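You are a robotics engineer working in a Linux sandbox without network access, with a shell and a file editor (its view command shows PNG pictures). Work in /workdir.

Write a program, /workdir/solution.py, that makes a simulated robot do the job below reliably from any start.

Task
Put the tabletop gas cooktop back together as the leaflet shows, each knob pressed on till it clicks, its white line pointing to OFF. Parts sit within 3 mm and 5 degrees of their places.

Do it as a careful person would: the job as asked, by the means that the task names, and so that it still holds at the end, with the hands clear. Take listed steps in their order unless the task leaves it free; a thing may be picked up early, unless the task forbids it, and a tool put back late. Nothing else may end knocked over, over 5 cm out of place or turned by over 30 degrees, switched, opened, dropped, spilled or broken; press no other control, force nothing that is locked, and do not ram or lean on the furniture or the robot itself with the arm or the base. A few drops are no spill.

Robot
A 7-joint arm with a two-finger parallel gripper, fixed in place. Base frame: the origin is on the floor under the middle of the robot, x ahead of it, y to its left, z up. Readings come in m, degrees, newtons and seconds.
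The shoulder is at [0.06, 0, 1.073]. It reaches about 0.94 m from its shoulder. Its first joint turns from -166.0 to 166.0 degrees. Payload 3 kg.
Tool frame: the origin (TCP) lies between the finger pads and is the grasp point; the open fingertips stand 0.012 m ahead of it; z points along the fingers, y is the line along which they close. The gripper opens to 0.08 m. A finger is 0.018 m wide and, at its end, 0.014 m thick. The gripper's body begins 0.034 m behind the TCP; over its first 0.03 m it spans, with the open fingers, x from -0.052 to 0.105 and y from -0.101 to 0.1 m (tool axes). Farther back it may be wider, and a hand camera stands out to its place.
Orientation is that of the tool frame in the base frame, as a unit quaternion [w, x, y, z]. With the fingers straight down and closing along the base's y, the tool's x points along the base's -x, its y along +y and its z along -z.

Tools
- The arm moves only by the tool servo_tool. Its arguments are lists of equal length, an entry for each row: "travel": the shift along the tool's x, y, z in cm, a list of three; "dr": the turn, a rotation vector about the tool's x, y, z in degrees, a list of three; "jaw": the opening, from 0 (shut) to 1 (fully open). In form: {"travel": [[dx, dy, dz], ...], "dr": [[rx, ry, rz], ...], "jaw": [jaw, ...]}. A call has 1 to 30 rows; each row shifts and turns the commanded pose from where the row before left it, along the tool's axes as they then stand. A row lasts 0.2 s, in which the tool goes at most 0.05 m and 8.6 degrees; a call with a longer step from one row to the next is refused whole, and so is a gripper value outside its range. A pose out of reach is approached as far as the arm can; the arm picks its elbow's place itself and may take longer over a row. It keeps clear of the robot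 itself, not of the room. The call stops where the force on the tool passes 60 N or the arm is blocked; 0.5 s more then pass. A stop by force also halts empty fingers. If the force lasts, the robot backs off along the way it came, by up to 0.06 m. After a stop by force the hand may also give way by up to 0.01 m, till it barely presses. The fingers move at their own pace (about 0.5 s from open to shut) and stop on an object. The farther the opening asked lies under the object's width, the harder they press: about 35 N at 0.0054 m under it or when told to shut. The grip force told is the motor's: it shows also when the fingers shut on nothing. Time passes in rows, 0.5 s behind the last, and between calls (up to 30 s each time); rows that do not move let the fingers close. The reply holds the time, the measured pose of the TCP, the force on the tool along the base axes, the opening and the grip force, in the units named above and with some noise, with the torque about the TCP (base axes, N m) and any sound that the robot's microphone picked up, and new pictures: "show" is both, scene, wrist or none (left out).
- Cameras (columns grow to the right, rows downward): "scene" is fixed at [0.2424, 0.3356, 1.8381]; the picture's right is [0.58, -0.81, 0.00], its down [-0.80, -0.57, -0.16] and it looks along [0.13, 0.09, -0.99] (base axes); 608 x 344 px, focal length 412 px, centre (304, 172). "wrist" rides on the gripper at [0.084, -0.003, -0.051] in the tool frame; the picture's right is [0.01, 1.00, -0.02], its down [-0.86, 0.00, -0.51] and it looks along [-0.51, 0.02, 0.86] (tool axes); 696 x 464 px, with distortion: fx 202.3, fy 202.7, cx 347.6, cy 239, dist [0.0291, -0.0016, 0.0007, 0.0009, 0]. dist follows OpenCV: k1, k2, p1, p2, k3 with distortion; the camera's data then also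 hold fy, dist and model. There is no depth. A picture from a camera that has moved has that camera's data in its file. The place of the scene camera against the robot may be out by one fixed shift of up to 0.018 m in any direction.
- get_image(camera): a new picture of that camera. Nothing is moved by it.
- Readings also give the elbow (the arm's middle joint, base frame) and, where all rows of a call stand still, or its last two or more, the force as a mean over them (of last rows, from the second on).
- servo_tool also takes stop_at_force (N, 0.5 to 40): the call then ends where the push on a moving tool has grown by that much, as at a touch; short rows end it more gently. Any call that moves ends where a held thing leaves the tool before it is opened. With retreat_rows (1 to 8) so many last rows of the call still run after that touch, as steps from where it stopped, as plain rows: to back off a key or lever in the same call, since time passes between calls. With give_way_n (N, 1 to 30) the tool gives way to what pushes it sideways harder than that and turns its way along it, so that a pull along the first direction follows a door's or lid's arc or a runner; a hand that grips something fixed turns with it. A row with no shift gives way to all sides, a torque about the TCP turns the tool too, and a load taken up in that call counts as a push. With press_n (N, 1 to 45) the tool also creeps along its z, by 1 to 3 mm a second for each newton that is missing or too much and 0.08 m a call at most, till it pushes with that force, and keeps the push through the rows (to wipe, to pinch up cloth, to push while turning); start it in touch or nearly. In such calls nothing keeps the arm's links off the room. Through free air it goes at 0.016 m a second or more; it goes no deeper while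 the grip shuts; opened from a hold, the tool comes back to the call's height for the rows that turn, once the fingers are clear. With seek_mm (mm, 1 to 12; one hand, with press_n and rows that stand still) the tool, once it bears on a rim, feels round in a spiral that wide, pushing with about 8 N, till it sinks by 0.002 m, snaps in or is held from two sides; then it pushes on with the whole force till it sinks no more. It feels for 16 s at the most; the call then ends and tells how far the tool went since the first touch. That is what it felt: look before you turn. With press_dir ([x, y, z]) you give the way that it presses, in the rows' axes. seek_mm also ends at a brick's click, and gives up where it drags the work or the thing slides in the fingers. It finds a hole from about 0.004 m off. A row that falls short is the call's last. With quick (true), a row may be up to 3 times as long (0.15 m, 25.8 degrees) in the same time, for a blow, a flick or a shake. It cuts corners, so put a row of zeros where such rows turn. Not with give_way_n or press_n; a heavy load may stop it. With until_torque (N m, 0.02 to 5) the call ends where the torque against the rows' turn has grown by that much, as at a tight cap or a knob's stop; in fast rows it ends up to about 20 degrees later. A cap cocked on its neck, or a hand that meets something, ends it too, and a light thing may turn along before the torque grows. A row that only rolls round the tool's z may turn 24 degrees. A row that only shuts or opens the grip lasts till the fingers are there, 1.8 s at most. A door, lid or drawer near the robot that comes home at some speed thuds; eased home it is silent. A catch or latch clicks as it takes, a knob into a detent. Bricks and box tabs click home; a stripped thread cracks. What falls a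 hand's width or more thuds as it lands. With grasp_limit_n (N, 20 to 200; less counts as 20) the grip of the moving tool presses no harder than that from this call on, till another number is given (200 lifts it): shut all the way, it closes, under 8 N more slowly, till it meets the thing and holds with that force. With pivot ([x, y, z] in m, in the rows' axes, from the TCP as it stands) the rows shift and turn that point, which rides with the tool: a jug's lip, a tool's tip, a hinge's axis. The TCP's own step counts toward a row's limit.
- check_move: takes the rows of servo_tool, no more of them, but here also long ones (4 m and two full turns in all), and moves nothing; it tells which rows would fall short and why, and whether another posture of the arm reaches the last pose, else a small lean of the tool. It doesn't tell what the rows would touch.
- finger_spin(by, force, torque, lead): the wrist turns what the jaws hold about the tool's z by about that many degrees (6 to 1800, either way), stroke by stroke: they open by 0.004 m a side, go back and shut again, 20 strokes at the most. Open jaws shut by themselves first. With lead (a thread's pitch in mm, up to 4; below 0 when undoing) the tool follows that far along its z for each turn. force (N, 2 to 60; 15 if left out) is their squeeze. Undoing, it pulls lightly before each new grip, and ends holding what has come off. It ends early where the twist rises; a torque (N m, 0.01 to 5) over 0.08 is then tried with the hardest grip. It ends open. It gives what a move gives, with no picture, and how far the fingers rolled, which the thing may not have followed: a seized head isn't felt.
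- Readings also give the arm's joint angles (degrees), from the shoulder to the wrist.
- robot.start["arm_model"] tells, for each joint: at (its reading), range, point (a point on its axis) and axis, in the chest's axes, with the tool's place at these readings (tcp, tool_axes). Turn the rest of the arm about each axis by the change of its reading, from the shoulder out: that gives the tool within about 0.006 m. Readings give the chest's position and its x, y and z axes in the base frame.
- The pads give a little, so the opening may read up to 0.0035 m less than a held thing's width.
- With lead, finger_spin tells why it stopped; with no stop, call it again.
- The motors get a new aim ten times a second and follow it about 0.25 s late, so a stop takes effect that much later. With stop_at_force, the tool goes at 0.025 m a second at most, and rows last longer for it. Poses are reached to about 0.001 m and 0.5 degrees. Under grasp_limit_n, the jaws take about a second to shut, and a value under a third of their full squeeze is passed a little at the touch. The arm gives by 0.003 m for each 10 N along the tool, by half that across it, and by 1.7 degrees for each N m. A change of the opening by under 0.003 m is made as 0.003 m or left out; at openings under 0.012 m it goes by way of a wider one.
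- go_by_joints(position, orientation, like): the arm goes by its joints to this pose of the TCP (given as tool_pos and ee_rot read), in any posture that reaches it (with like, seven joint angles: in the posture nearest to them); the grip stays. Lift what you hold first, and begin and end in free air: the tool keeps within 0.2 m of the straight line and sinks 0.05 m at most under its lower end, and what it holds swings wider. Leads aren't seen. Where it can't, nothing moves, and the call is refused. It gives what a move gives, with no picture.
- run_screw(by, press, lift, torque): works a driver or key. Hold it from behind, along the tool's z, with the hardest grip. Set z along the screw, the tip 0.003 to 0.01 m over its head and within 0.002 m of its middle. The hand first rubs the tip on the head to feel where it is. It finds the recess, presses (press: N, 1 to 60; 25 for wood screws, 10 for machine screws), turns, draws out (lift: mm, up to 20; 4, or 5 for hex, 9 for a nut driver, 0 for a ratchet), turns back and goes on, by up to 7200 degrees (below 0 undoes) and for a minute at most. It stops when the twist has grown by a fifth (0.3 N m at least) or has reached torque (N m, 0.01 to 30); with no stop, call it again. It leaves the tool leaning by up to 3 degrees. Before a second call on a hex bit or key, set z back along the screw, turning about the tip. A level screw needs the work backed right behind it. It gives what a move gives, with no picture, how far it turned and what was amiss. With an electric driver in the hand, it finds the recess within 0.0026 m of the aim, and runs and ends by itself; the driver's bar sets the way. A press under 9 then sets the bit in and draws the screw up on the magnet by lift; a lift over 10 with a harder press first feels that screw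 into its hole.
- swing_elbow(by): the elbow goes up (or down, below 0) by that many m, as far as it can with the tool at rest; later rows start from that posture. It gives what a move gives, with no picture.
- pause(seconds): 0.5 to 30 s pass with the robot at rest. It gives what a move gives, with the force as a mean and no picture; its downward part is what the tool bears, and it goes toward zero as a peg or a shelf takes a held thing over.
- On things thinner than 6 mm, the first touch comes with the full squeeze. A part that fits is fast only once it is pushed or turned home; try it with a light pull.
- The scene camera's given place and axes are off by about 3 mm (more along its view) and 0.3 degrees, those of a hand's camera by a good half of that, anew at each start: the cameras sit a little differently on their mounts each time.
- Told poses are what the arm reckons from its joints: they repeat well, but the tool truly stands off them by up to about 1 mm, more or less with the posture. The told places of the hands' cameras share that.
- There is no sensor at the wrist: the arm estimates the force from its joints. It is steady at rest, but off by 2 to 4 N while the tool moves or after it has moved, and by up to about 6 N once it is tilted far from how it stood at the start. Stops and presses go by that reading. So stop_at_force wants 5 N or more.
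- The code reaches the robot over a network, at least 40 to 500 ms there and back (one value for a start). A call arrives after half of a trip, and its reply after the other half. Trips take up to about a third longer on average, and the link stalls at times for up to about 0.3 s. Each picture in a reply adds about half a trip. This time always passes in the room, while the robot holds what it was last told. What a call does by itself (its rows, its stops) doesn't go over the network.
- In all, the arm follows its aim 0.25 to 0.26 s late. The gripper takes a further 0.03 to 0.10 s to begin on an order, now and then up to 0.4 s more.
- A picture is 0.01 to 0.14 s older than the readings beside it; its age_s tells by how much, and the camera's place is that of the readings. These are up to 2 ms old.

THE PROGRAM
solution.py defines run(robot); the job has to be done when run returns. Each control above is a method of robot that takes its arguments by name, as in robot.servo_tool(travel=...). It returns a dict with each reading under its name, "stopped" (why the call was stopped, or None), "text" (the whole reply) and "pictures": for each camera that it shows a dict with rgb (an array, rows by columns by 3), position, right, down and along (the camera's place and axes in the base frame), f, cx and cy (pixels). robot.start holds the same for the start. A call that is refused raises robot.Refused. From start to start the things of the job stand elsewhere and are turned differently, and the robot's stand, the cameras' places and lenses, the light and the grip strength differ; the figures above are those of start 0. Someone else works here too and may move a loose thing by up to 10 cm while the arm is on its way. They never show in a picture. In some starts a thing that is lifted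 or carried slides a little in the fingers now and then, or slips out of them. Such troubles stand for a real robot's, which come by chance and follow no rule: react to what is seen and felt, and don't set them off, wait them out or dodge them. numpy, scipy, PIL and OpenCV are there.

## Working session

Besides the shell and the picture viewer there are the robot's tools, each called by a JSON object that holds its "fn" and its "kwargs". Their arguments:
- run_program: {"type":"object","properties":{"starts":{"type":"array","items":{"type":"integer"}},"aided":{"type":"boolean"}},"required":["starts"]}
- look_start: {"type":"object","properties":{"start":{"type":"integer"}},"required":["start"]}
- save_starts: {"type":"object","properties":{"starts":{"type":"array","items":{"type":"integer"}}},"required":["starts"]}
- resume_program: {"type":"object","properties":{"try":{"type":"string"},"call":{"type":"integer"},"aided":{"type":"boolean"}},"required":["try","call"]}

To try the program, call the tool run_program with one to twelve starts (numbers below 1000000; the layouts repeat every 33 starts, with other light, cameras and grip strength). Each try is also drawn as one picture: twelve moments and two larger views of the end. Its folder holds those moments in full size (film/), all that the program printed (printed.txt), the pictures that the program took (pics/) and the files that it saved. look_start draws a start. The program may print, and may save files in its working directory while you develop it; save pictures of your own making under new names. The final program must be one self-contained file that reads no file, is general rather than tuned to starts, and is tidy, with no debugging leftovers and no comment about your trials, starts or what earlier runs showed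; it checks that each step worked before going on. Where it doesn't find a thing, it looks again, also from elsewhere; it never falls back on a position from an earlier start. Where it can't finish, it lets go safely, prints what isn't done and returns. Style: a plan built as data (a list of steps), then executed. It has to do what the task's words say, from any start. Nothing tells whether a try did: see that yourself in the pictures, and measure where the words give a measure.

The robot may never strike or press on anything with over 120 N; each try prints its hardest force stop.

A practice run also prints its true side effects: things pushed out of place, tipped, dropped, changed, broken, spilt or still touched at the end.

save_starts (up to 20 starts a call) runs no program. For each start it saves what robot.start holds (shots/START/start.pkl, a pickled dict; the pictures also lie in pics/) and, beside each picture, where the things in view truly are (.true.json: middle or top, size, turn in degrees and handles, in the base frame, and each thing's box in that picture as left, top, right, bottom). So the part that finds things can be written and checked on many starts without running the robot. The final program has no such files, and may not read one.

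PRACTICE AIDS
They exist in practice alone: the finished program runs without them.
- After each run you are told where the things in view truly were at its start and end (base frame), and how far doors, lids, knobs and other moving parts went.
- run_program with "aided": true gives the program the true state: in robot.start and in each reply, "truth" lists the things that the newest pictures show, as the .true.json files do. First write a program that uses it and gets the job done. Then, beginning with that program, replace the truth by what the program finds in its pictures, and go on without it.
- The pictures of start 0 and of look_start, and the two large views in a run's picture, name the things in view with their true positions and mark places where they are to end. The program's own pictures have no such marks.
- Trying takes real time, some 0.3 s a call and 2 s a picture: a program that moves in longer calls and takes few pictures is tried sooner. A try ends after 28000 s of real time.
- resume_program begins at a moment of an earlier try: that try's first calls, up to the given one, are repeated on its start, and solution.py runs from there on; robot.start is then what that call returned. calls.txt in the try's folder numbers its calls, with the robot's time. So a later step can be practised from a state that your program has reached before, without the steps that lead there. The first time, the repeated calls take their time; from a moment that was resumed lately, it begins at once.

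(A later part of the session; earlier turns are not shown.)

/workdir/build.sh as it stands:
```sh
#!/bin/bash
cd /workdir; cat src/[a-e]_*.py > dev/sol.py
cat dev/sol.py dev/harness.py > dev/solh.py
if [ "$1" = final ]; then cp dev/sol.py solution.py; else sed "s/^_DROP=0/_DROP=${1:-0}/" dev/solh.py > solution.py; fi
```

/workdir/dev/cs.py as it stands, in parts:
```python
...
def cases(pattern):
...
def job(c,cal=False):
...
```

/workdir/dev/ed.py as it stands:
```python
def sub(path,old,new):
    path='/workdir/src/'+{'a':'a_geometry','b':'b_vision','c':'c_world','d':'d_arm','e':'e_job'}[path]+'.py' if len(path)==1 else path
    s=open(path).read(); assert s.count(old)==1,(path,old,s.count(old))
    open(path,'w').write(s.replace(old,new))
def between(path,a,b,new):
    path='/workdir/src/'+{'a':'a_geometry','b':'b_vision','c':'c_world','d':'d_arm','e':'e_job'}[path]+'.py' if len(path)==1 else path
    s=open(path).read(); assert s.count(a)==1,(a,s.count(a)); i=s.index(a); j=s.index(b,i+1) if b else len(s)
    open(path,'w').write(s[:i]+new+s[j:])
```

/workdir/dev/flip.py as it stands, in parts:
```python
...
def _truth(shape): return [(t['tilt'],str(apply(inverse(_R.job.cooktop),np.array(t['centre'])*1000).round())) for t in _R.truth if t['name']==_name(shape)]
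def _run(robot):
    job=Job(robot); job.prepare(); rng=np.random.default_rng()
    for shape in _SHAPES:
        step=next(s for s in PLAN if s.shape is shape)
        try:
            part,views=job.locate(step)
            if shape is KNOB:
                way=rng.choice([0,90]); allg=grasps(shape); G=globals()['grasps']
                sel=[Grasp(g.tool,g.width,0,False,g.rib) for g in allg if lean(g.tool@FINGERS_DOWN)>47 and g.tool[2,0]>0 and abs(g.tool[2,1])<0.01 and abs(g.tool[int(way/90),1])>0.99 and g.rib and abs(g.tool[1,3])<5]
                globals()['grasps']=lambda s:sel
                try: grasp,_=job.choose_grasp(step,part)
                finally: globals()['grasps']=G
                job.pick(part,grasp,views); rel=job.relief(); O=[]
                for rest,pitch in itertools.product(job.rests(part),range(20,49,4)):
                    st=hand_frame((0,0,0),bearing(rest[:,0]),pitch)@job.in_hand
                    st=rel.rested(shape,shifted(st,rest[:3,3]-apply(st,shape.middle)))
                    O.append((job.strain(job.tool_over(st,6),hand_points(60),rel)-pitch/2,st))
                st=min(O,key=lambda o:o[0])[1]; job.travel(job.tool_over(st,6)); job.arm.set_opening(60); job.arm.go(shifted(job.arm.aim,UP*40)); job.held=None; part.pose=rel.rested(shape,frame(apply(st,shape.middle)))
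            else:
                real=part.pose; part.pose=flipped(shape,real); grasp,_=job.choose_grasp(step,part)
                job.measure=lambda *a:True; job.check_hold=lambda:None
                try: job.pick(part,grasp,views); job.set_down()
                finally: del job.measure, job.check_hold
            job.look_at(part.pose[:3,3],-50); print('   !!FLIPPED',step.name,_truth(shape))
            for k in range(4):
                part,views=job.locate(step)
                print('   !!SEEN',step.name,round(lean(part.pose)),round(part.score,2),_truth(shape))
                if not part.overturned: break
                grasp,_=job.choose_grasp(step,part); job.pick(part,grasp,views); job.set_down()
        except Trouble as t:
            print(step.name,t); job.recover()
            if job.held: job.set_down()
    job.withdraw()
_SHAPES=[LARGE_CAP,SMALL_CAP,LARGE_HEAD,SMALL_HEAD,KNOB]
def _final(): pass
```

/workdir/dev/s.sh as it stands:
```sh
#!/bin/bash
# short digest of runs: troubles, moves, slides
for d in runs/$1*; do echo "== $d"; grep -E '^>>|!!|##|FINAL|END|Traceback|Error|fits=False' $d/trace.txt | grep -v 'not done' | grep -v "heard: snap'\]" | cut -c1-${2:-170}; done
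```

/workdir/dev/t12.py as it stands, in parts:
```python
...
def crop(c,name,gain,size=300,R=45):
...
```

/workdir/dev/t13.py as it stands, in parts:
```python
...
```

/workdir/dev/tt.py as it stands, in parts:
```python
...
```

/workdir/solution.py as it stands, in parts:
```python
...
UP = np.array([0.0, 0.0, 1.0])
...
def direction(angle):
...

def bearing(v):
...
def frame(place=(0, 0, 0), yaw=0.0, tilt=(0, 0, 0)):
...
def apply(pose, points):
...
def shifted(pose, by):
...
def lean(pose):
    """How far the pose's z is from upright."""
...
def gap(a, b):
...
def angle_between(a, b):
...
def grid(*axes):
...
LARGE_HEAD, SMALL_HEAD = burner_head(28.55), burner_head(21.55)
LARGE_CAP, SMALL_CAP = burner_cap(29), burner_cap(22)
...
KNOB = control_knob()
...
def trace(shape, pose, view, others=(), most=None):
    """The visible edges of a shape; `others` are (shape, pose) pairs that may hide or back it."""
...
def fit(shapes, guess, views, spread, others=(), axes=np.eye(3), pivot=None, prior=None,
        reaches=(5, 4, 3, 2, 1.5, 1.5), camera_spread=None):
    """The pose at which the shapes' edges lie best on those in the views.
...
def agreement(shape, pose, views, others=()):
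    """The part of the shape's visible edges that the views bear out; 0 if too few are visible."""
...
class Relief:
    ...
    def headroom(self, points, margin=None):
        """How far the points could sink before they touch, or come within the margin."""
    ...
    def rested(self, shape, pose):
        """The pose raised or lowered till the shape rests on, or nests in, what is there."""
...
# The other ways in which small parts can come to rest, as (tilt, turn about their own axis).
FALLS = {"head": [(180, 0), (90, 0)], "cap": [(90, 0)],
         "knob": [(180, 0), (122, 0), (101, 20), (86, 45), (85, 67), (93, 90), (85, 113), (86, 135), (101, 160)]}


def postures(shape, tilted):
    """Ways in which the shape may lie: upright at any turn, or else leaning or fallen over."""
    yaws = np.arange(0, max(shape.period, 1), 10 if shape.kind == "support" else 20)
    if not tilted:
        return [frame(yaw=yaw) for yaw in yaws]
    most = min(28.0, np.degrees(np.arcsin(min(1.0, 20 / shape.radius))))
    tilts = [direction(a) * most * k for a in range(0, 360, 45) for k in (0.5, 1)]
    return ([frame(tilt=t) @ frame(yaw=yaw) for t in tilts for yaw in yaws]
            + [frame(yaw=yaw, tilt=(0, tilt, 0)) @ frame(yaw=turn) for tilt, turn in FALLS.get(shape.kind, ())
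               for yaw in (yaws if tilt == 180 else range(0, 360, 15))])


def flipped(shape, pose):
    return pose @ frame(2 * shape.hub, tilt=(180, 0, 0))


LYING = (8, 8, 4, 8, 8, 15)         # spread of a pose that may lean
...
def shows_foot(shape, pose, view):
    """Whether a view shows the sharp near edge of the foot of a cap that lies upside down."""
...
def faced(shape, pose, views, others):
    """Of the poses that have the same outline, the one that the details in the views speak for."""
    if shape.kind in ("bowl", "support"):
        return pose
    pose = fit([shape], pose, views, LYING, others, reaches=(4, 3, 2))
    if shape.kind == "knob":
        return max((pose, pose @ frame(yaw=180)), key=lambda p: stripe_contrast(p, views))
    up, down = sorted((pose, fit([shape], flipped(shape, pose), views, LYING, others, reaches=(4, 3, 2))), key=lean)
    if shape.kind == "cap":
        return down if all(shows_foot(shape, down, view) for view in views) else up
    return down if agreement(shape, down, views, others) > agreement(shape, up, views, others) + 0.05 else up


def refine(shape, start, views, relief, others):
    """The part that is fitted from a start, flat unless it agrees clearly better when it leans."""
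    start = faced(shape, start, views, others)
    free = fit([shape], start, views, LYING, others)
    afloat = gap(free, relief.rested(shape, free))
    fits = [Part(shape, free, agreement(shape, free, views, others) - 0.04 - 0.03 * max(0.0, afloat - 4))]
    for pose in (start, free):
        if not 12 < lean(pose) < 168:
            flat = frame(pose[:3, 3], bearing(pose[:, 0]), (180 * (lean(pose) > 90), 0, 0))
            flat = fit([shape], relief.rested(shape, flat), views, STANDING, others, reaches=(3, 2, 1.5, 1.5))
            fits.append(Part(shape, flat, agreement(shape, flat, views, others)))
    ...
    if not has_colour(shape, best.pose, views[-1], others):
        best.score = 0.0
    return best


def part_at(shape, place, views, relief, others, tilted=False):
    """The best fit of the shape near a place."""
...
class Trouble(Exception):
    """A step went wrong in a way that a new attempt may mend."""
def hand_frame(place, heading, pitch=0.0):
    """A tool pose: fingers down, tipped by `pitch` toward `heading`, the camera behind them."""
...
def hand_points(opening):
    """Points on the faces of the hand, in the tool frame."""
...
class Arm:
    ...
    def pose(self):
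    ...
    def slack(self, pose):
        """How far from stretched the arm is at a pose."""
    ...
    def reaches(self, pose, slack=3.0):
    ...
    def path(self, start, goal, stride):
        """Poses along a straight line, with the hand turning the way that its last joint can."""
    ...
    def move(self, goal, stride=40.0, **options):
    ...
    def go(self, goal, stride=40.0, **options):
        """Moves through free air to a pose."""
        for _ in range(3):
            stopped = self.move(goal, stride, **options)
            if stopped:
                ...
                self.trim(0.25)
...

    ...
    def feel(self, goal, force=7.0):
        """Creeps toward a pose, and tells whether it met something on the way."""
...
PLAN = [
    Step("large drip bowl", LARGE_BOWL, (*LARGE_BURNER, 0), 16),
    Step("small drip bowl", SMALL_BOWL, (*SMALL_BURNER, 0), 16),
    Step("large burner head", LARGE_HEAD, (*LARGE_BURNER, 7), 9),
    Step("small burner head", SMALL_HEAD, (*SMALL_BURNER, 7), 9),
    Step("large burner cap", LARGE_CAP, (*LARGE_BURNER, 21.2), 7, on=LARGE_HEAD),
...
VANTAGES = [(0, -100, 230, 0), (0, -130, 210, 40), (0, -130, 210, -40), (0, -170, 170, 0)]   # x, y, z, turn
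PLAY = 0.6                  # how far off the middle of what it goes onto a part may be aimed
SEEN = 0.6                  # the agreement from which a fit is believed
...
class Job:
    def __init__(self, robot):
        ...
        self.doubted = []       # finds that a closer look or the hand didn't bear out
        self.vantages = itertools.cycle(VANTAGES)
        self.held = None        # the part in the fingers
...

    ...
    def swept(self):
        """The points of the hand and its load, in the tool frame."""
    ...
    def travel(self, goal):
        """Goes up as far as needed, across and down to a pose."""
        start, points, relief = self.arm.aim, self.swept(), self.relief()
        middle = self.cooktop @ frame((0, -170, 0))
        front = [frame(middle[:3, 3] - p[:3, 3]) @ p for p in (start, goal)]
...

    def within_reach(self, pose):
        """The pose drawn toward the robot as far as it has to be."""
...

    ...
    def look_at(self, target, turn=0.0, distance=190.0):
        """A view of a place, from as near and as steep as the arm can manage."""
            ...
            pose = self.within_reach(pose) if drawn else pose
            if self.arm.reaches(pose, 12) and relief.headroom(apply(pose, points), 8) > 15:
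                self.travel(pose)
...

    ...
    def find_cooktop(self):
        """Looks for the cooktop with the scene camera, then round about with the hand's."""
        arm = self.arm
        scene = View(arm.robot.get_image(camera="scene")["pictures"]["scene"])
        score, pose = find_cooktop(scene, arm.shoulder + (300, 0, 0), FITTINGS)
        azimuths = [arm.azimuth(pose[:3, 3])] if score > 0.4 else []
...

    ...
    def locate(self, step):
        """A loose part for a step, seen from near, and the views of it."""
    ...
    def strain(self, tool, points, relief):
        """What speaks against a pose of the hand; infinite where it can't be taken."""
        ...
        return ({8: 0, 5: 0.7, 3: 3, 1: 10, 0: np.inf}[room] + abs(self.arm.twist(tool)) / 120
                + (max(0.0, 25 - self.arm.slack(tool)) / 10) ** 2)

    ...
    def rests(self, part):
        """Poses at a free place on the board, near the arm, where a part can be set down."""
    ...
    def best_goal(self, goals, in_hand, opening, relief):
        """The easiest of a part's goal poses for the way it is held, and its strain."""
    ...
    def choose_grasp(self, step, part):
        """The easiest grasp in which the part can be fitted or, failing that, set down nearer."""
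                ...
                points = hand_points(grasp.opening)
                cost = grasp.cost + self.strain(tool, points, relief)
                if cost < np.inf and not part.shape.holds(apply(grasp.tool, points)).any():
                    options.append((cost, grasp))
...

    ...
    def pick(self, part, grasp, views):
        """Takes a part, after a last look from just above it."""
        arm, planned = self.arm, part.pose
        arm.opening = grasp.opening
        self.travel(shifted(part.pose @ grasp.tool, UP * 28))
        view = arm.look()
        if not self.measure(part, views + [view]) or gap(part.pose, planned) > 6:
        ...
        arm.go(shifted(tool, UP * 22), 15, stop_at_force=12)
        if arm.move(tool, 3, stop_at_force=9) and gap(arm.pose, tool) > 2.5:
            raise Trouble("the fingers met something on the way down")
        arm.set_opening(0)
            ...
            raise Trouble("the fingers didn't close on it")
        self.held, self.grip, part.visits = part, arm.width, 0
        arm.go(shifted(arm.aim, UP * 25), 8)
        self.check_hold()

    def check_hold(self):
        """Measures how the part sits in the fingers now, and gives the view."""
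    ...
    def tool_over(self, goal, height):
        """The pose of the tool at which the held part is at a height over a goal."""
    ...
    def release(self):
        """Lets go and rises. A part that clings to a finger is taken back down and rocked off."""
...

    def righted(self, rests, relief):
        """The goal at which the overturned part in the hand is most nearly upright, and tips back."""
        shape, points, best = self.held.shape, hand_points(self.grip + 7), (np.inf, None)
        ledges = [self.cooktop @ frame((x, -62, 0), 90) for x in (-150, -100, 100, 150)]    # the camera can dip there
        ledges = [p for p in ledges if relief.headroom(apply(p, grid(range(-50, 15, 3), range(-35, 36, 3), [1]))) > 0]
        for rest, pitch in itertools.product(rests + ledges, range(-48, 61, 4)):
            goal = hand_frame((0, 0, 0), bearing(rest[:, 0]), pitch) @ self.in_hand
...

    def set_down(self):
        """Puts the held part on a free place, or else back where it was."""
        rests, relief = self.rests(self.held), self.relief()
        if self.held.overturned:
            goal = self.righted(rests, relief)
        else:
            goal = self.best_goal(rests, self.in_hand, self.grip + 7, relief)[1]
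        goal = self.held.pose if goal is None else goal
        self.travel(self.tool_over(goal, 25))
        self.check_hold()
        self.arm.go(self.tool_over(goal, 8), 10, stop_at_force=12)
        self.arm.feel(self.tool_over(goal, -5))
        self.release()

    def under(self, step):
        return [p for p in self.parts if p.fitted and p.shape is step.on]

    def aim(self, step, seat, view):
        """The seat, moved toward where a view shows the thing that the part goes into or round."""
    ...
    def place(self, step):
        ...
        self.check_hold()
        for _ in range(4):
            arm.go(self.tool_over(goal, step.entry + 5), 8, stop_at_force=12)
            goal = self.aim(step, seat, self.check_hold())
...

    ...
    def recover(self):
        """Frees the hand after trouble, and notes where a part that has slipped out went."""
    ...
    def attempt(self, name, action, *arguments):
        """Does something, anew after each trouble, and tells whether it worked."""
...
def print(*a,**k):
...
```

```bash
cd /workdir && python - <<'E'
import sys; sys.path.insert(0,'dev')
from ed import *
sub('c',"if all(shows_foot","if any(shows_foot")
between('c','FALLS =','def postures','''FALLS = {"head": [(180, 0), (90, 0)], "cap": [(90, 0)],
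         "knob": [(180, 0)] + sorted({(tilt, (end + side * turn) % 360) for end in (0, 180) for side in (1, -1)
                                      for tilt, turn in ((122, 0), (101, 20), (86, 45), (85, 67), (93, 90))})}


''')
sub('c','''        best.score = 0.0
    return best
''','''        best.score = 0.0
    elif best.overturned:   # one of its many outlines fits any short arc
        best.score *= min(1.0, max(trace(shape, best.pose, view, others).share for view in views) / 0.7)
    return best
''')
sub('e','''        self.vantages = itertools''','''        self.failed = []        # poses of the hand in which a grasp came to nothing
        self.vantages = itertools''')
sub('e','''                cost = grasp.cost + self.strain(tool, points, relief)
''','''                failures = sum(gap(tool, f) < 15 and angle_between(tool, f) < 25 for f in self.failed)
                cost = grasp.cost + self.strain(tool, points, relief) + failures ** 2
''')
sub('e','''        arm.opening = grasp.opening
        self.travel(shifted(part.pose @ grasp.tool, UP * 28))''','''        arm.opening = grasp.opening
        self.failed.append(planned @ grasp.tool)
        self.travel(shifted(planned @ grasp.tool, UP * 28))''')
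sub('e','''        if arm.move(tool, 3, stop_at_force=9) and gap(arm.pose, tool) > 2.5:
            raise Trouble("the fingers met something on the way down")''','''        touched = arm.move(tool, 3, stop_at_force=9)
        if gap(arm.pose, tool) > (2.5 if touched else 4):
            raise Trouble("the fingers didn't get down to it")''')
sub('e','''        self.held, self.grip, part.visits = part, arm.width, 0
''','''        self.held, self.grip, part.visits = part, arm.width, 0
        self.failed.clear()
''')
between('e','    def set_down(self):','    def under(','''    def set_down(self):
        """Puts the held part on a free place, or else back where it was."""
        part, relief = self.held, self.relief()
        if part.overturned:
            goal = self.righted(part, relief)
        else:
            goal = self.best_goal(self.rests(part), self.in_hand, self.grip + 7, relief)[1]
        goal = part.pose if goal is None else goal
        self.travel(self.tool_over(goal, 25))
        self.check_hold()
        self.arm.go(self.tool_over(goal, 8), 10, stop_at_force=12)
        self.arm.feel(self.tool_over(goal, -5))
        self.release()
        if 30 < lean(goal) < 85:
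            tipped_to = goal[:3, 3] - direction(bearing(goal[:, 2])) * part.shape.radius / 2
            part.pose = relief.rested(part.shape, frame(tipped_to))

''')
sub('e','''    def righted(self, rests, relief):''','''    def righted(self, part, relief):''')
sub('e','shape, points, best = self.held.shape, hand','shape, points, best = part.shape, hand')
sub('e','product(rests + ledges,','product(self.rests(part) + ledges,')
between('dev/flip.py','            for k in range(4):','        except Trouble as t:','''            for k in range(5):
              try:
                part,views=job.locate(step)
                print('   !!SEEN',step.name,round(lean(part.pose)),round(part.score,2),_truth(shape))
                if not part.overturned: break
                grasp,_=job.choose_grasp(step,part); job.pick(part,grasp,views); job.set_down()
              except Trouble as t:
                print(step.name,t); job.recover()
                if job.held: job.set_down()
            job.attempt(step.name,job.ensure,step)
''')
sub('dev/flip.py','[LARGE_CAP,SMALL_CAP,LARGE_HEAD,SMALL_HEAD,KNOB]','[LARGE_HEAD,SMALL_HEAD,LARGE_CAP,SMALL_CAP,KNOB]')
sub('dev/flip.py',"    for shape in _SHAPES:\n","    for step in PLAN[:2]: job.attempt(step.name,job.ensure,step)\n    for shape in _SHAPES:\n")
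E
./build.sh && cat dev/flip.py >> solution.py && python -c "import solution"; cd dev; python t13.py
```

```text
026_start2 138 85 85 0.94 [0.12 0.03 0.2 ]
026_start2 140 85 85 0.96 [ 0.07 -0.15 -0.05]
023_start2 131 85 89 0.78 [ 1.44  2.42 -0.25]
023_start2 133 85 84 0.89 [ 0.21  0.88 -1.51]
023_start2 136 85 85 0.65 [-0.18  0.39 -1.  ]
025_start2 152 93 95 0.69 [ 0.99  0.02 -0.39]
025_start2 157 93 93 0.75 [-0.45 -0.3   0.83]
024_start2 111 101 136 0.67 [ 1.75  0.73 -2.33]
024_start2 113 101 129 0.83 [ 0.92  0.93 -1.92]
022_start2 53 122 121 0.78 [ 0.06 -0.04  0.16]
```

{"fn": "run_program", "kwargs": {"starts": [2,7], "aided": true}}

```text
start 2: the program ran to its end; ended at 1109 s after 510 calls; force stops 0; side effects: none; picture: runs/028_start2/film.png
truly, at the start (base frame, m): large drip bowl middle [0.104, 0.612, 0.755], turned -31.0 degrees; large burner head middle [0.431, 0.384, 0.756], turned 21.0 degrees; large burner cap middle [0.165, 0.488, 0.753], turned -133.0 degrees; large pan support middle [0.186, 0.769, 0.772], turned -31.0 degrees; small drip bowl middle [0.634, 0.272, 0.755], turned 128.0 degrees; small burner head middle [0.35, 0.42, 0.756], turned 54.0 degrees; small burner cap middle [0.519, 0.336, 0.753], turned -89.0 degrees; small pan support middle [0.774, 0.449, 0.772], turned -7.0 degrees; cooktop knob middle [0.005, 0.693, 0.759], turned 174.0 degrees; cooktop knob middle [0.769, 0.277, 0.759], turned -73.0 degrees
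truly, at the end (base frame, m): large drip bowl middle [0.369, 0.647, 0.805], turned -46.0 degrees; large burner head middle [0.368, 0.646, 0.813], turned 177.0 degrees; large burner cap middle [0.369, 0.646, 0.824], turned -3.0 degrees; large pan support middle [0.186, 0.769, 0.772], turned -31.0 degrees; small drip bowl middle [0.559, 0.534, 0.805], turned 161.0 degrees; small burner head middle [0.558, 0.533, 0.813], turned -98.0 degrees; small burner cap middle [0.255, 0.468, 0.767], turned -59.0 degrees; small pan support middle [0.774, 0.449, 0.772], turned -7.0 degrees; cooktop knob middle [0.36, 0.514, 0.811], turned -31.0 degrees; cooktop knob middle [0.769, 0.277, 0.759], turned -73.0 degrees; tabletop gas cooktop middle [0.446, 0.57, 0.779], turned -31.0 degrees; cooktop board middle [0.422, 0.53, 0.742], turned -31.0 degrees
END cpu 315 calls 510 t 1109 fmax 36

start 7: the program ran to its end; ended at 141 s after 93 calls; force stops 0; side effects: hob head large is still touched; picture: runs/028_start7/film.png
truly, at the start (base frame, m): large drip bowl middle [0.274, 0.483, 0.759], turned -53.0 degrees; large burner head middle [0.329, 0.332, 0.76], turned -21.0 degrees; large burner cap middle [0.477, 0.139, 0.758], turned 57.0 degrees; large pan support middle [0.459, 0.67, 0.776], turned -55.0 degrees; small drip bowl middle [0.629, -0.009, 0.759], turned 142.0 degrees; small burner head middle [0.418, 0.222, 0.76], turned 76.0 degrees; small burner cap middle [0.52, 0.071, 0.758], turned -80.0 degrees; small pan support middle [0.767, 0.06, 0.776], turned 158.0 degrees; cooktop knob middle [0.263, 0.612, 0.763], turned 138.0 degrees; cooktop knob middle [0.818, -0.037, 0.763], turned -65.0 degrees; tabletop gas cooktop middle [0.573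, 0.313, 0.783], turned -53.0 degrees; cooktop board middle [0.536, 0.285, 0.746], turned -53.0 degrees
truly, at the end (base frame, m): large drip bowl middle [0.532, 0.412, 0.809], turned -77.0 degrees; large burner head middle [0.469, 0.36, 0.846], turned 58.0 degrees; large burner cap middle [0.477, 0.139, 0.758], turned 57.0 degrees; large pan support middle [0.459, 0.67, 0.776], turned -55.0 degrees; small drip bowl middle [0.663, 0.236, 0.809], turned 163.0 degrees; small burner head middle [0.418, 0.222, 0.76], turned 76.0 degrees; small burner cap middle [0.52, 0.071, 0.758], turned -80.0 degrees; small pan support middle [0.767, 0.06, 0.776], turned 158.0 degrees; cooktop knob middle [0.263, 0.612, 0.763], turned 138.0 degrees; cooktop knob middle [0.818, -0.037, 0.763], turned -65.0 degrees; tabletop gas cooktop middle [0.573, 0.313, 0.783], turned -53.0 degrees; cooktop board middle [0.536, 0.285, 0.746], turned -53.0 degrees; cooktop leaflet middle [0.862, 0.402, 0.875], turned -53.0 degrees
END cpu 19 calls 93 t 141 fmax 4
```

```bash
cd /workdir && dev/s.sh 028 140
```

```text
== runs/028_start2
  [68 t=126 cpu=0.2] choose_grasp w=57 cost 46.0 fits=False at [-1.6  1.6  3.7] twist 189 tilt 48 slack 329
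   !!FLIPPED large burner head [(80, '[-88. -41.  28.]')]
   !!SEEN large burner head 80 0.78 [(80, '[-88. -41.  28.]')]
  [92 t=181 cpu=0.1] choose_grasp w=57 cost 1.1 fits=False at [-10.2  -0.   17.4] twist -4 tilt 30 slack 250
   !!SEEN large burner head 0 0.83 [(0, '[-100.  -62.   10.]')]
  [135 t=244 cpu=0.2] choose_grasp w=43 cost 46.0 fits=False at [-1.9  1.1  3.7] twist 155 tilt 48 slack 353
   !!FLIPPED small burner head [(23, '[-98. -48.  12.]')]
   !!SEEN small burner head 23 0.87 [(23, '[-98. -48.  12.]')]
  [185 t=333 cpu=0.1] choose_grasp w=58 cost 46.0 fits=False at [-1.9 -1.1 -0.7] twist 72 tilt 48 slack 215
   !!FLIPPED large burner cap [(180, '[-104.  -81.    7.]')]
   !!SEEN large burner cap 180 0.88 [(180, '[-104.  -81.    7.]')]
  [207 t=377 cpu=0.2] choose_grasp w=58 cost 42.0 fits=False at [-0.6  2.2 -0.7] twist 10 tilt 48 slack 288
   !!SEEN large burner cap 90 0.94 [(90, '[-127. -171.  -22.]')]
  [231 t=423 cpu=0.1] choose_grasp w=58 cost 20.2 fits=False at [-10.6   0.4  11.1] twist -34 tilt 30 slack 184
   !!SEEN large burner cap 0 0.8 [(0, '[-149.  -64.    7.]')]
      [263] ## servo_tool {} ['stopped in row 4: the held thing left the tool; the commanded pose is now the measured one'] [1.3, -1.7, 0.2]
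>> [263] large burner cap: the arm was stopped: stopped in row 4: the held thing left the tool; the commanded pose is now the measured one
  [291 t=528 cpu=0.2] choose_grasp w=44 cost 46.0 fits=False at [-1.9  1.1 -0.7] twist 174 tilt 48 slack 297
   !!FLIPPED small burner cap [(180, '[-102.  -78.    7.]')]
   !!SEEN small burner cap 180 0.84 [(180, '[-102.  -78.    7.]')]
  [313 t=574 cpu=0.2] choose_grasp w=44 cost 42.0 fits=False at [-1.1  1.9 -0.7] twist -5 tilt 48 slack 284
>> [337] small burner cap it isn't where it was seen
>> [343] small burner cap it isn't where it was seen
>> [345] small burner cap it isn't where it was seen
>> [355] small burner cap it isn't where it was seen
>> [368] small burner cap: it isn't where it was seen
>> [374] small burner cap: it isn't where it was seen
>> [378] small burner cap: it isn't where it was seen
>> [390] small burner cap: it isn't where it was seen
>> [396] small burner cap: it isn't where it was seen
>> [402] small burner cap: it isn't where it was seen
>> [408] small burner cap: it isn't where it was seen
>> [414] small burner cap: it isn't where it was seen
>> [420] small burner cap: it isn't where it was seen
>> [426] small burner cap: it isn't where it was seen
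>> [432] small burner cap: it isn't where it was seen
>> [438] small burner cap: it isn't where it was seen
  [441 t=975 cpu=0.1] choose_grasp w=32 cost 0.0 fits=False at [ 2.2  0.  27.7] twist 78 tilt 48 slack 48
   !!FLIPPED left knob [(122, '[-208. -201.  -38.]'), (0, '[427. -82. -37.]')]
   !!SEEN left knob 121 0.96 [(122, '[-208. -201.  -38.]'), (0, '[427. -82. -37.]')]
  [463 t=1023 cpu=0.1] choose_grasp w=35 cost 16.7 fits=False at [ 6.9  0.1 -1.4] twist 199 tilt 48 slack 343
   !!SEEN left knob 0 0.9 [(0, '[-104.  -84.   13.]'), (0, '[427. -82. -37.]')]
END cpu 315 calls 510 t 1109 fmax 36
== runs/028_start7
  [71 t=106 cpu=0.2] choose_grasp w=57 cost 46.0 fits=False at [-2.2 -0.6  3.7] twist 114 tilt 48 slack 381
      [82] ## servo_tool {'stop_at_force': 12} ['out of reach, approached as far as the arm can: row 1 (row 1: joint 5, 7 at its end (1 is a
      [83] ## servo_tool {'stop_at_force': 12} ['out of reach, approached as far as the arm can: row 2 (row 2: joint 5, 7 at its end (1 is a
      [84] ## servo_tool {'stop_at_force': 12} ['out of reach, approached as far as the arm can: row 2 (row 2: joint 5, 7 at its end (1 is a
>> [84] large burner head the arm didn't get to its aim
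      [91] ## servo_tool {'stop_at_force': 12} ['out of reach, approached as far as the arm can: row 1 (row 1: joint 5, 7 at its end (1 is a
      [92] ## servo_tool {'stop_at_force': 12} ['out of reach, approached as far as the arm can: row 2 (row 2: joint 5, 7 at its end (1 is a
      [93] ## servo_tool {'stop_at_force': 12} ['out of reach, approached as far as the arm can: row 2 (row 2: joint 5, 7 at its end (1 is a
>> [93] Traceback (most recent call last):
Traceback (most recent call last):
END cpu 19 calls 93 t 141 fmax 4
```

```bash
cd /workdir; python dev/tt.py 028_start2 'small burner cap' 324 332; python dev/tt.py 028_start2 'large burner cap' 219 226; tail -22 runs/028_start7/trace.txt | head -8 | cut -c1-200; grep -E '^\s+\[(33[0-9]|34[0-9])' runs/028_start2/trace.txt | cut -c1-170; cd dev; python - <<'E'
from t12 import *
C=[c for c in cases('028_start2') if 330<c['call']<356 and any('small burner cap'==t['name'] for t in c['truth'])]
print([c['call'] for c in C])
ims=[crop(c,'small burner cap',1.3,250) for c in C[:6]]
cv2.imwrite('/tmp/a.png',np.hstack(ims)[:,:,::-1])
E
```

```text
324 5 [-124.4 -187.4   -1.4] tilt 48 F [2.5, 1.7, 1.7] w 0.0425 None [(85, '[-120. -179.   -2.]')]
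326 2 [-124.1 -187.7  -18. ] tilt 48 F [2.1, 0.9, 1.9] w 0.0425 None [(85, '[-120. -179.  -19.]')]
327 9 [-123.8 -187.1  -27.3] tilt 48 F [2.5, -0.5, 4.4] w 0.0425 stopped in row 9: th [(85, '[-120. -179.  -28.]')]
328 1 [-123.7 -187.2  -27.3] tilt 48 F [2.7, -0.4, 3.9] w 0.0497 None [(90, '[-116. -178.  -28.]')]
329 4 [-123.7 -187.4    6.9] tilt 48 F [1.3, -0.6, 0.3] w 0.0497 None [(90, '[-112. -182.  -28.]')]
330 1 [-123.9 -187.3    6.8] tilt 48 F [1.2, -0.5, 0.2] w 0.0 None [(90, '[-112. -182.  -28.]')]
331 1 [-124.3 -186.9   49.6] tilt 48 F [1.2, -0.5, 2.0] w 0.0799 None [(90, '[-112. -182.  -28.]')]
332 20 [-127.5 -179.6   53.4] tilt 0 F [1.9, -1.4, 1.4] w 0.0799 None [(90, '[-112. -182.  -28.]')]
220 2 [-124.3 -187.2  -10.5] tilt 48 F [2.1, 0.4, 3.5] w 0.0569 None [(85, '[-120. -179.  -11.]')]
221 9 [-124.5 -187.4  -20.7] tilt 48 F [1.8, 0.9, 3.5] w 0.0569 stopped in row 9: th [(85, '[-121. -180.  -21.]')]
222 1 [-124.6 -187.4  -20.7] tilt 48 F [2.0, 0.3, 3.2] w 0.0637 None [(90, '[-117. -179.  -22.]')]
223 4 [-124.3 -187.7   13.9] tilt 48 F [2.4, 0.8, 0.2] w 0.0637 None [(90, '[-117. -179.  -22.]')]
224 1 [-124.3 -187.5   13.8] tilt 48 F [0.6, 1.6, 1.7] w 0.0 None [(90, '[-127. -171.  -22.]')]
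225 1 [-123.9 -186.8   49.8] tilt 48 F [0.8, 0.4, 0.6] w 0.0799 None [(90, '[-127. -171.  -22.]')]
226 20 [-128.3 -185.7   60.5] tilt 0 F [1.6, -0.2, 0.0] w 0.0799 None [(90, '[-127. -171.  -22.]')]
    ~~~~~~~~~~~^^^^^^^^^^^^^^^^^^^^^^^^^^^^^^^^^^^^^^^^^^^^^^^
  File "solution.py", line 916, in go
    raise Trouble("the arm didn't get to its aim")
<run_path>.Trouble: the arm didn't get to its aim

During handling of the above exception, another exception occurred:

Traceback (most recent call last):
[333, 335, 337, 339, 341, 343, 345, 347, 349, 351, 353, 355]
```

View /tmp/a.png

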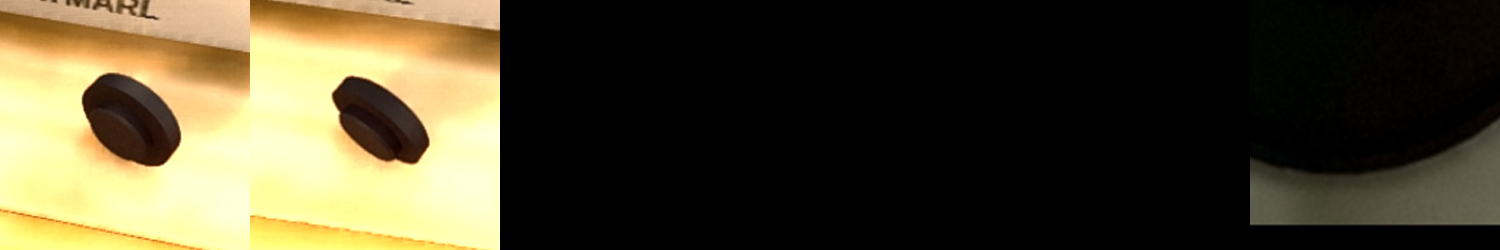

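```bash
cd /workdir && python - <<'E'
import sys; sys.path.insert(0,'dev')
from ed import *
between('c','    up, down = sorted(','def refine','''    twin = fit([shape], pose @ frame(2 * shape.hub, tilt=(180, 0, 0)), views, LYING, others, reaches=(4, 3, 2))
    up, down = sorted((pose, twin), key=lean)
    if shape.kind == "cap" and lean(up) < 45:
        return down if any(shows_foot(shape, down, view) for view in views) else up
    return down if agreement(shape, down, views, others) > agreement(shape, up, views, others) + 0.05 else up


''')
between('c','def flipped(','LYING =','')
sub('dev/flip.py','def _run(robot):','def flipped(shape,pose): return pose @ frame(2 * shape.hub, tilt=(180, 0, 0))\ndef _run(robot):')
sub('e','''        self.failed = []        # poses of the hand in which a grasp came to nothing
''','''        self.bound_for = self.arm.pose
        self.failed = []        # where the hand was bound for when trouble came
''')
sub('e','''                failures = sum(gap(tool, f) < 15 and angle_between(tool, f) < 25 for f in self.failed)
                cost = grasp.cost + self.strain(tool, points, relief) + failures ** 2
''','''                cost = grasp.cost + self.strain(tool, points, relief)
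''')
sub('e','''        self.failed.append(planned @ grasp.tool)
''','')
sub('e','''        self.failed.clear()
''','')
sub('e','''        start, points, relief = self.arm.aim, self.swept(), self.relief()
''','''        start, points, relief, self.bound_for = self.arm.aim, self.swept(), self.relief(), goal
''')
sub('e','''    def within_reach(self, pose):''','''    def failures(self, tool):
        """How often the hand has had trouble at about this pose."""
        return sum(gap(tool, pose) < 45 and angle_between(tool, pose) < 20 for pose in self.failed)

    def within_reach(self, pose):''')
sub('e',"if self.arm.reaches(pose, 12) and relief.headroom(apply(pose, points), 8) > 15:","if (self.arm.reaches(pose, 12) and self.failures(pose) < 2\n                    and relief.headroom(apply(pose, points), 8) > 15):")
sub('e',"+ (max(0.0, 25 - self.arm.slack(tool)) / 10) ** 2)","+ (max(0.0, 25 - self.arm.slack(tool)) / 10) ** 2 + self.failures(tool) ** 3 / 3)")
sub('e','''        arm = self.arm
        if gap(arm.aim, arm.pose) > 2.5:''','''        arm = self.arm
        self.failed.append(self.bound_for)
        if gap(arm.aim, arm.pose) > 2.5:''')
between('e','    def righted(','    def set_down(','''    def righted(self, part, relief):
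        """A goal for an overturned part: so that it tips upright or else, half way there, on its rim."""
        points, best = hand_points(self.grip + 7), (np.inf, None)
        patch = grid(range(-45, 20, 3), range(-35, 36, 3), [1])
        ledges = [p for p in self.cooktop @ LEDGES if relief.headroom(apply(p, patch)) > 0]
        for rest, pitch in itertools.product(self.rests(part) + ledges, range(-48, 55, 3)):
            goal = hand_frame((0, 0, 0), bearing(rest[:, 0]), pitch) @ self.in_hand
            goal = relief.rested(part.shape, shifted(goal, rest[:3, 3] - apply(goal, part.shape.middle)))
            left = min(max(lean(goal), 12) / 3, 18 + abs(lean(goal) - 90) / 2)
            cost = left + abs(pitch) / 50 + self.strain(self.tool_over(goal, 0), points, relief)
            best = min(best, (cost, goal), key=lambda b: b[0])
        return best[1]

''')
sub('e',"        if 30 < lean(goal) < 85:\n","        if 25 < lean(goal) < 75:\n")
sub('e',"PLAY = 0.6 ","LEDGES = np.array([frame((x, -62, 0), 90) for x in (-150, -100, 100, 150)])     # the camera can dip there\nPLAY = 0.6 ")
sub('e','''        for _ in range(3):
            part, views = self.locate(step)''','''        for _ in range(4):
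            part, views = self.locate(step)''')
# harness: two stages to turn over
between('dev/flip.py','                real=part.pose;','            job.look_at(','''                for k in range(2):
                    if k: part,views=job.locate(step); print('   !!HALF',round(lean(part.pose)),_truth(shape))
                    part.pose=flipped(shape,part.pose)
                    if not part.overturned: part.pose=flipped(shape,part.pose); break
                    job.measure=lambda *a:True; job.check_hold=lambda:None
                    try: grasp,_=job.choose_grasp(step,part); job.pick(part,grasp,views); job.set_down()
                    finally:
                        del job.measure, job.check_hold; part.pose=flipped(shape,part.pose)
                        if job.held: job.in_hand=job.as_taken=flipped(shape,job.in_hand)
''')
s=open('dev/flip.py').read().replace("if job.held: job.set_down()","if job.held: job.attempt('down',job.set_down)"); open('dev/flip.py','w').write(s)
E
./build.sh && cat dev/flip.py >> solution.py && python -c "import solution"
```

```text
(no output)
```

{"fn": "run_program", "kwargs": {"starts": [2,7], "aided": true}}

```text
start 2: the program ran to its end; ended at 889 s after 498 calls; force stops 0; side effects: none; picture: runs/029_start2/film.png
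truly, at the start (base frame, m): large drip bowl middle [0.104, 0.612, 0.755], turned -31.0 degrees; large burner head middle [0.431, 0.384, 0.756], turned 21.0 degrees; large burner cap middle [0.165, 0.488, 0.753], turned -133.0 degrees; large pan support middle [0.186, 0.769, 0.772], turned -31.0 degrees; small drip bowl middle [0.634, 0.272, 0.755], turned 128.0 degrees; small burner head middle [0.35, 0.42, 0.756], turned 54.0 degrees; small burner cap middle [0.519, 0.336, 0.753], turned -89.0 degrees; small pan support middle [0.774, 0.449, 0.772], turned -7.0 degrees; cooktop knob middle [0.005, 0.693, 0.759], turned 174.0 degrees; cooktop knob middle [0.769, 0.277, 0.759], turned -73.0 degrees
truly, at the end (base frame, m): large drip bowl middle [0.368, 0.647, 0.805], turned -46.0 degrees; large burner head middle [0.369, 0.646, 0.813], turned -156.0 degrees; large burner cap middle [0.369, 0.646, 0.824], turned -158.0 degrees; large pan support middle [0.186, 0.769, 0.772], turned -31.0 degrees; small drip bowl middle [0.558, 0.533, 0.805], turned 159.0 degrees; small burner head middle [0.558, 0.533, 0.813], turned -69.0 degrees; small burner cap middle [0.558, 0.533, 0.824], turned -95.0 degrees; small pan support middle [0.774, 0.449, 0.772], turned -7.0 degrees; cooktop knob middle [0.36, 0.514, 0.811], turned -31.0 degrees; cooktop knob middle [0.769, 0.277, 0.759], turned -73.0 degrees; tabletop gas cooktop middle [0.446, 0.57, 0.779], turned -31.0 degrees; cooktop board middle [0.422, 0.53, 0.742], turned -31.0 degrees
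END cpu 61 calls 498 t 888 fmax 31

start 7: the program ran to its end; ended at 660 s after 430 calls; force stops 0; side effects: none; picture: runs/029_start7/film.png
truly, at the start (base frame, m): large drip bowl middle [0.274, 0.483, 0.759], turned -53.0 degrees; large burner head middle [0.329, 0.332, 0.76], turned -21.0 degrees; large burner cap middle [0.477, 0.139, 0.758], turned 57.0 degrees; large pan support middle [0.459, 0.67, 0.776], turned -55.0 degrees; small drip bowl middle [0.629, -0.009, 0.759], turned 142.0 degrees; small burner head middle [0.418, 0.222, 0.76], turned 76.0 degrees; small burner cap middle [0.52, 0.071, 0.758], turned -80.0 degrees; small pan support middle [0.767, 0.06, 0.776], turned 158.0 degrees; cooktop knob middle [0.263, 0.612, 0.763], turned 138.0 degrees; cooktop knob middle [0.818, -0.037, 0.763], turned -65.0 degrees; tabletop gas cooktop middle [0.573, 0.313, 0.783], turned -53.0 degrees; cooktop board middle [0.536, 0.285, 0.746], turned -53.0 degrees
truly, at the end (base frame, m): large drip bowl middle [0.532, 0.413, 0.809], turned -77.0 degrees; large burner head middle [0.532, 0.412, 0.817], turned -62.0 degrees; large burner cap middle [0.532, 0.412, 0.829], turned -52.0 degrees; large pan support middle [0.459, 0.67, 0.776], turned -55.0 degrees; small drip bowl middle [0.662, 0.236, 0.809], turned 163.0 degrees; small burner head middle [0.663, 0.236, 0.817], turned -55.0 degrees; small burner cap middle [0.465, 0.361, 0.808], turned 61.0 degrees; small pan support middle [0.767, 0.06, 0.776], turned 158.0 degrees; cooktop knob middle [0.472, 0.294, 0.816], turned -53.0 degrees; cooktop knob middle [0.818, -0.037, 0.763], turned -65.0 degrees; tabletop gas cooktop middle [0.573, 0.313, 0.783], turned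 -53.0 degrees; cooktop board middle [0.536, 0.285, 0.746], turned -53.0 degrees
END cpu 82 calls 430 t 660 fmax 44
```

```bash
cd /workdir && dev/s.sh 029 130
```

```text
== runs/029_start2
  [31 t=67 cpu=0.0] check_hold w=2.9 score 0.89 d=[-0.4  0.7 -2.2] r=[ 1.7 -0.1 -0. ] ERR [-0.2  0.1  0.7] tilt 1.9/2 at [-315.3 -
  [67 t=120 cpu=0.1] choose_grasp w=57 cost 46.0 fits=False at [-1.6  1.6  3.7] twist 185 tilt 48 slack 328
   !!HALF 13 [(13, '[-97. -59.  13.]')]
  [87 t=165 cpu=0.1] choose_grasp w=57 cost 46.0 fits=False at [-0.6  2.2  3.7] twist 1 tilt 36 slack 45
   !!FLIPPED large burner head [(13, '[-101.  -59.   13.]')]
   !!SEEN large burner head 13 0.8 [(13, '[-101.  -59.   13.]')]
  [135 t=241 cpu=0.1] choose_grasp w=43 cost 46.0 fits=False at [-1.9  1.1  3.7] twist 155 tilt 48 slack 353
   !!HALF 20 [(20, '[-106.  -52.   12.]')]
  [154 t=280 cpu=0.1] choose_grasp w=43 cost 46.0 fits=False at [-1.1  1.9  3.7] twist -6 tilt 28 slack 69
   !!FLIPPED small burner head [(90, '[-102.  -55.   22.]')]
   !!SEEN small burner head 91 0.68 [(90, '[-102.  -55.   22.]')]
  [175 t=317 cpu=0.1] choose_grasp w=43 cost 1.3 fits=False at [-5.4 -9.3 16. ] twist -9 tilt 40 slack 272
   !!SEEN small burner head 0 0.86 [(0, '[101. -59.  10.]')]
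  [215 t=377 cpu=0.1] choose_grasp w=58 cost 46.0 fits=False at [-1.9 -1.1 -0.7] twist 72 tilt 48 slack 215
   !!HALF 90 [(90, '[-80. -56.  29.]')]
  [234 t=412 cpu=0.1] choose_grasp w=58 cost 5.0 fits=False at [-9.2 -5.4 11.6] twist -4 tilt 40 slack 25
   !!FLIPPED large burner cap [(180, '[-150.  -54.    7.]')]
   !!SEEN large burner cap 180 0.86 [(180, '[-150.  -54.    7.]')]
  [254 t=449 cpu=0.2] choose_grasp w=58 cost 46.0 fits=False at [-1.7  1.  -1. ] twist -11 tilt 40 slack 255
   !!SEEN large burner cap 90 0.94 [(90, '[-161. -177.  -21.]')]
  [276 t=490 cpu=0.2] choose_grasp w=58 cost 25.3 fits=False at [-7.8  4.7 10.2] twist 120 tilt 10 slack 261
   !!SEEN large burner cap 0 1.0 [(0, '[-181. -180.  -43.]')]
  [321 t=560 cpu=0.2] choose_grasp w=44 cost 46.0 fits=False at [-1.9  1.1 -0.7] twist 174 tilt 48 slack 297
   !!HALF 90 [(90, '[-99. -56.  22.]')]
  [341 t=602 cpu=0.1] choose_grasp w=44 cost 10.0 fits=False at [-9.2  5.3 11.2] twist -6 tilt 30 slack 63
   !!FLIPPED small burner cap [(180, '[-99. -60.   7.]')]
   !!SEEN small burner cap 180 0.74 [(180, '[-99. -60.   7.]')]
  [363 t=640 cpu=0.2] choose_grasp w=44 cost 42.0 fits=False at [-1.9 -1.1 -0.7] twist -5 tilt 48 slack 268
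   !!SEEN small burner cap 90 0.96 [(90, '[-119. -180.  -28.]')]
  [385 t=685 cpu=0.1] choose_grasp w=44 cost 15.0 fits=False at [-8.7 -5.1 10.7] twist -38 tilt 20 slack 230
  [397 t=707 cpu=0.1] check_hold w=42.1 score 0.87 d=[-2.5 -0.   3.5] r=[-0.1 -0.3  0.3] ERR [1.5 0.6 0.9] tilt 18.5/17 at [-99.9 
   !!SEEN small burner cap 1 0.8 [(0, '[-101.  -66.    7.]')]
  [431 t=757 cpu=0.1] choose_grasp w=13 cost 0.0 fits=False at [ 0.   2.2 27.2] twist 169 tilt 48 slack 189
   !!FLIPPED left knob [(93, '[-215. -188.  -34.]'), (0, '[427. -82. -37.]')]
   !!SEEN left knob 96 0.75 [(93, '[-215. -188.  -34.]'), (0, '[427. -82. -37.]')]
  [452 t=803 cpu=0.1] choose_grasp w=35 cost 3.8 fits=False at [0.1 6.9 1.8] twist 191 tilt 48 slack 326
   !!SEEN left knob 0 0.98 [(0, '[-103.  -78.   13.]'), (0, '[427. -82. -37.]')]
END cpu 61 calls 498 t 888 fmax 31
== runs/029_start7
  [70 t=107 cpu=0.1] choose_grasp w=57 cost 46.0 fits=False at [-2.2 -0.6  3.7] twist 113 tilt 48 slack 381
   !!HALF 12 [(13, '[-93. -57.  13.]')]
  [89 t=139 cpu=0.1] choose_grasp w=57 cost 46.0 fits=False at [-1.9 -1.1  3.7] twist 2 tilt 36 slack 133
   !!FLIPPED large burner head [(13, '[-97. -56.  13.]')]
   !!SEEN large burner head 13 0.8 [(13, '[-97. -56.  13.]')]
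  [136 t=204 cpu=0.1] choose_grasp w=43 cost 46.0 fits=False at [-2.2 -0.   3.7] twist 148 tilt 48 slack 430
   !!HALF 88 [(90, '[-98. -52.  22.]')]
  [156 t=240 cpu=0.1] choose_grasp w=43 cost 1.9 fits=False at [-10.7   0.   15.8] twist -5 tilt 40 slack 356
   !!FLIPPED small burner head [(0, '[102. -61.   9.]')]
   !!SEEN small burner head 0 0.81 [(0, '[102. -61.   9.]')]
  [197 t=290 cpu=0.1] choose_grasp w=58 cost 46.0 fits=False at [-2.2 -0.  -0.7] twist 161 tilt 48 slack 411
   !!HALF 15 [(15, '[-88. -57.  12.]')]
  [216 t=324 cpu=0.1] choose_grasp w=58 cost 46.0 fits=False at [-2.2 -0.6 -0.7] twist -2 tilt 33 slack 145
   !!FLIPPED large burner cap [(15, '[-90. -57.  12.]')]
   !!SEEN large burner cap 16 0.66 [(15, '[-90. -57.  12.]')]
  [264 t=387 cpu=0.1] choose_grasp w=44 cost 46.0 fits=False at [-0.   2.2 -0.7] twist -99 tilt 48 slack 312
   !!HALF 90 [(90, '[-99. -57.  22.]')]
  [284 t=421 cpu=0.1] choose_grasp w=44 cost 9.9 fits=False at [-0.1 10.6 11.2] twist -5 tilt 30 slack 153
      [291] ## servo_tool {} ['stopped in row 4: the held thing left the tool; the commanded pose is now the measured one'] [-0.3,
>> [291] small burner cap the arm was stopped: stopped in row 4: the held thing left the tool; the commanded pose is now the measu
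  [296 t=438 cpu=0.1] choose_grasp w=32 cost 0.0 fits=False at [ 2.2  0.  27.7] twist 66 tilt 48 slack 65
   !!FLIPPED left knob [(122, '[-268. -196.  -38.]'), (0, '[429.  -8. -38.]')]
   !!SEEN left knob 121 0.96 [(122, '[-268. -196.  -38.]'), (0, '[429.  -8. -38.]')]
  [318 t=480 cpu=0.1] choose_grasp w=35 cost 16.6 fits=False at [ 6.9 -0.  -1.4] twist 193 tilt 48 slack 392
   !!SEEN left knob 123 0.86 [(122, '[-224. -158.  -38.]'), (0, '[429.  -8. -38.]')]
  [342 t=529 cpu=0.2] choose_grasp w=35 cost 32.3 fits=False at [-4.8  0.1 -2.3] twist 199 tilt 10 slack 306
   !!SEEN left knob 120 0.69 [(122, '[103. -75.  12.]'), (0, '[429.  -8. -38.]')]
  [363 t=568 cpu=0.2] choose_grasp w=35 cost 12.0 fits=False at [ 6.9  0.  -1.2] twist 25 tilt 48 slack 340
   !!SEEN left knob 0 0.75 [(0, '[101. -46.  12.]'), (0, '[429.  -8. -38.]')]
  [384 t=601 cpu=0.8] choose_grasp w=32 cost 1.0 fits=False at [ 0.  0. 25.] twist 18 tilt 0 slack 237
END cpu 82 calls 430 t 660 fmax 44
```

```bash
cd /workdir && python - <<'E'
import sys; sys.path.insert(0,'dev')
from ed import *
sub('e',"frame((x, -62, 0), 90) for x in (-150, -100, 100, 150)","frame((x, -68, 0), 90) for x in (-160, -110, 110, 160)")
sub('e',"patch = grid(range(-45, 20, 3), range(-35, 36, 3), [1])","patch = grid(range(-33, 34, 3), range(-33, 34, 3), [1])")
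E
grep -E '^\s+\[(15[0-9]|16[0-9]|17[0-9])' runs/029_start7/trace.txt | cut -c1-170;  python dev/tt.py 029_start7 knob 330 335
./build.sh && cat dev/flip.py >> solution.py && echo '_SHAPES=[LARGE_HEAD,SMALL_HEAD]' >> solution.py && python -c "import solution"
```

```text
  [154 t=237 cpu=0.3] measure small burner head True 0.77 at [-100.   -41.6   20.6] yaw 1 lean 90.0 ERR [-0.7  1.9 -1.5] tilt 90.0/90
  [156 t=240 cpu=0.5] measure small burner head True 0.64 at [-100.1  -71.1   23.2] yaw 82 lean 88.2 ERR [-8.3 -3.8  1.4] tilt 88.2/90
  [156 t=240 cpu=0.1] choose_grasp w=43 cost 1.9 fits=False at [-10.7   0.   15.8] twist -5 tilt 40 slack 356
  [166] release at [ 99.8 -60.2   1.9] yaw -90 lean 12.6 F [-1.3, 0.4, -0.2]
  [174 t=268 cpu=0.1] measure small burner head True 0.81 at [ 99.4 -60.7   0.1] yaw -90 lean 0.2 ERR [-0.9  2.5  1. ] tilt 0.2/0
  [176 t=269 cpu=0.1] measure small burner head True 0.82 at [ 99.1 -61.1   0.5] yaw -90 lean 0.1 ERR [-1.3  2.5  1.4] tilt 0.1/0
  [176 t=269 cpu=0.2] choose_grasp w=43 cost 0.0 fits=True at [ 0.   0.  18.5] twist 1 tilt 0 slack 250
  [178 t=270 cpu=0.1] measure small burner head True 0.84 at [ 99.4 -61.1   0.4] yaw -90 lean 0.1 ERR [-1.2  2.3  1.3] tilt 0.1/0
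331 2 [-190.5 -194.6  -23.8] tilt 21 F [-1.8, -0.5, 0.2] w 0.0337 None [(55, '[-197. -179.  -21.]'), (0, '[429.  -8. -38.]')]
332 9 [-190.6 -195.1  -30.8] tilt 21 F [-1.7, -0.8, 0.8] w 0.0335 stopped in row 9: th [(57, '[-198. -178.  -29.]'), (0, '[429.  -8. -38.]')]
333 1 [-190.7 -195.1  -30.8] tilt 21 F [-1.6, -0.2, 0.3] w 0.0406 None [(122, '[-224. -158.  -38.]'), (0, '[429.  -8. -38.]')]
334 4 [-190.9 -195.4    4. ] tilt 21 F [-0.8, 0.2, -1.1] w 0.0406 None [(122, '[-224. -158.  -38.]'), (0, '[429.  -8. -38.]')]
335 1 [-190.9 -195.4    4. ] tilt 21 F [-0.9, 0.3, -1.1] w 0.0 None [(122, '[-224. -158.  -38.]'), (0, '[429.  -8. -38.]')]
```

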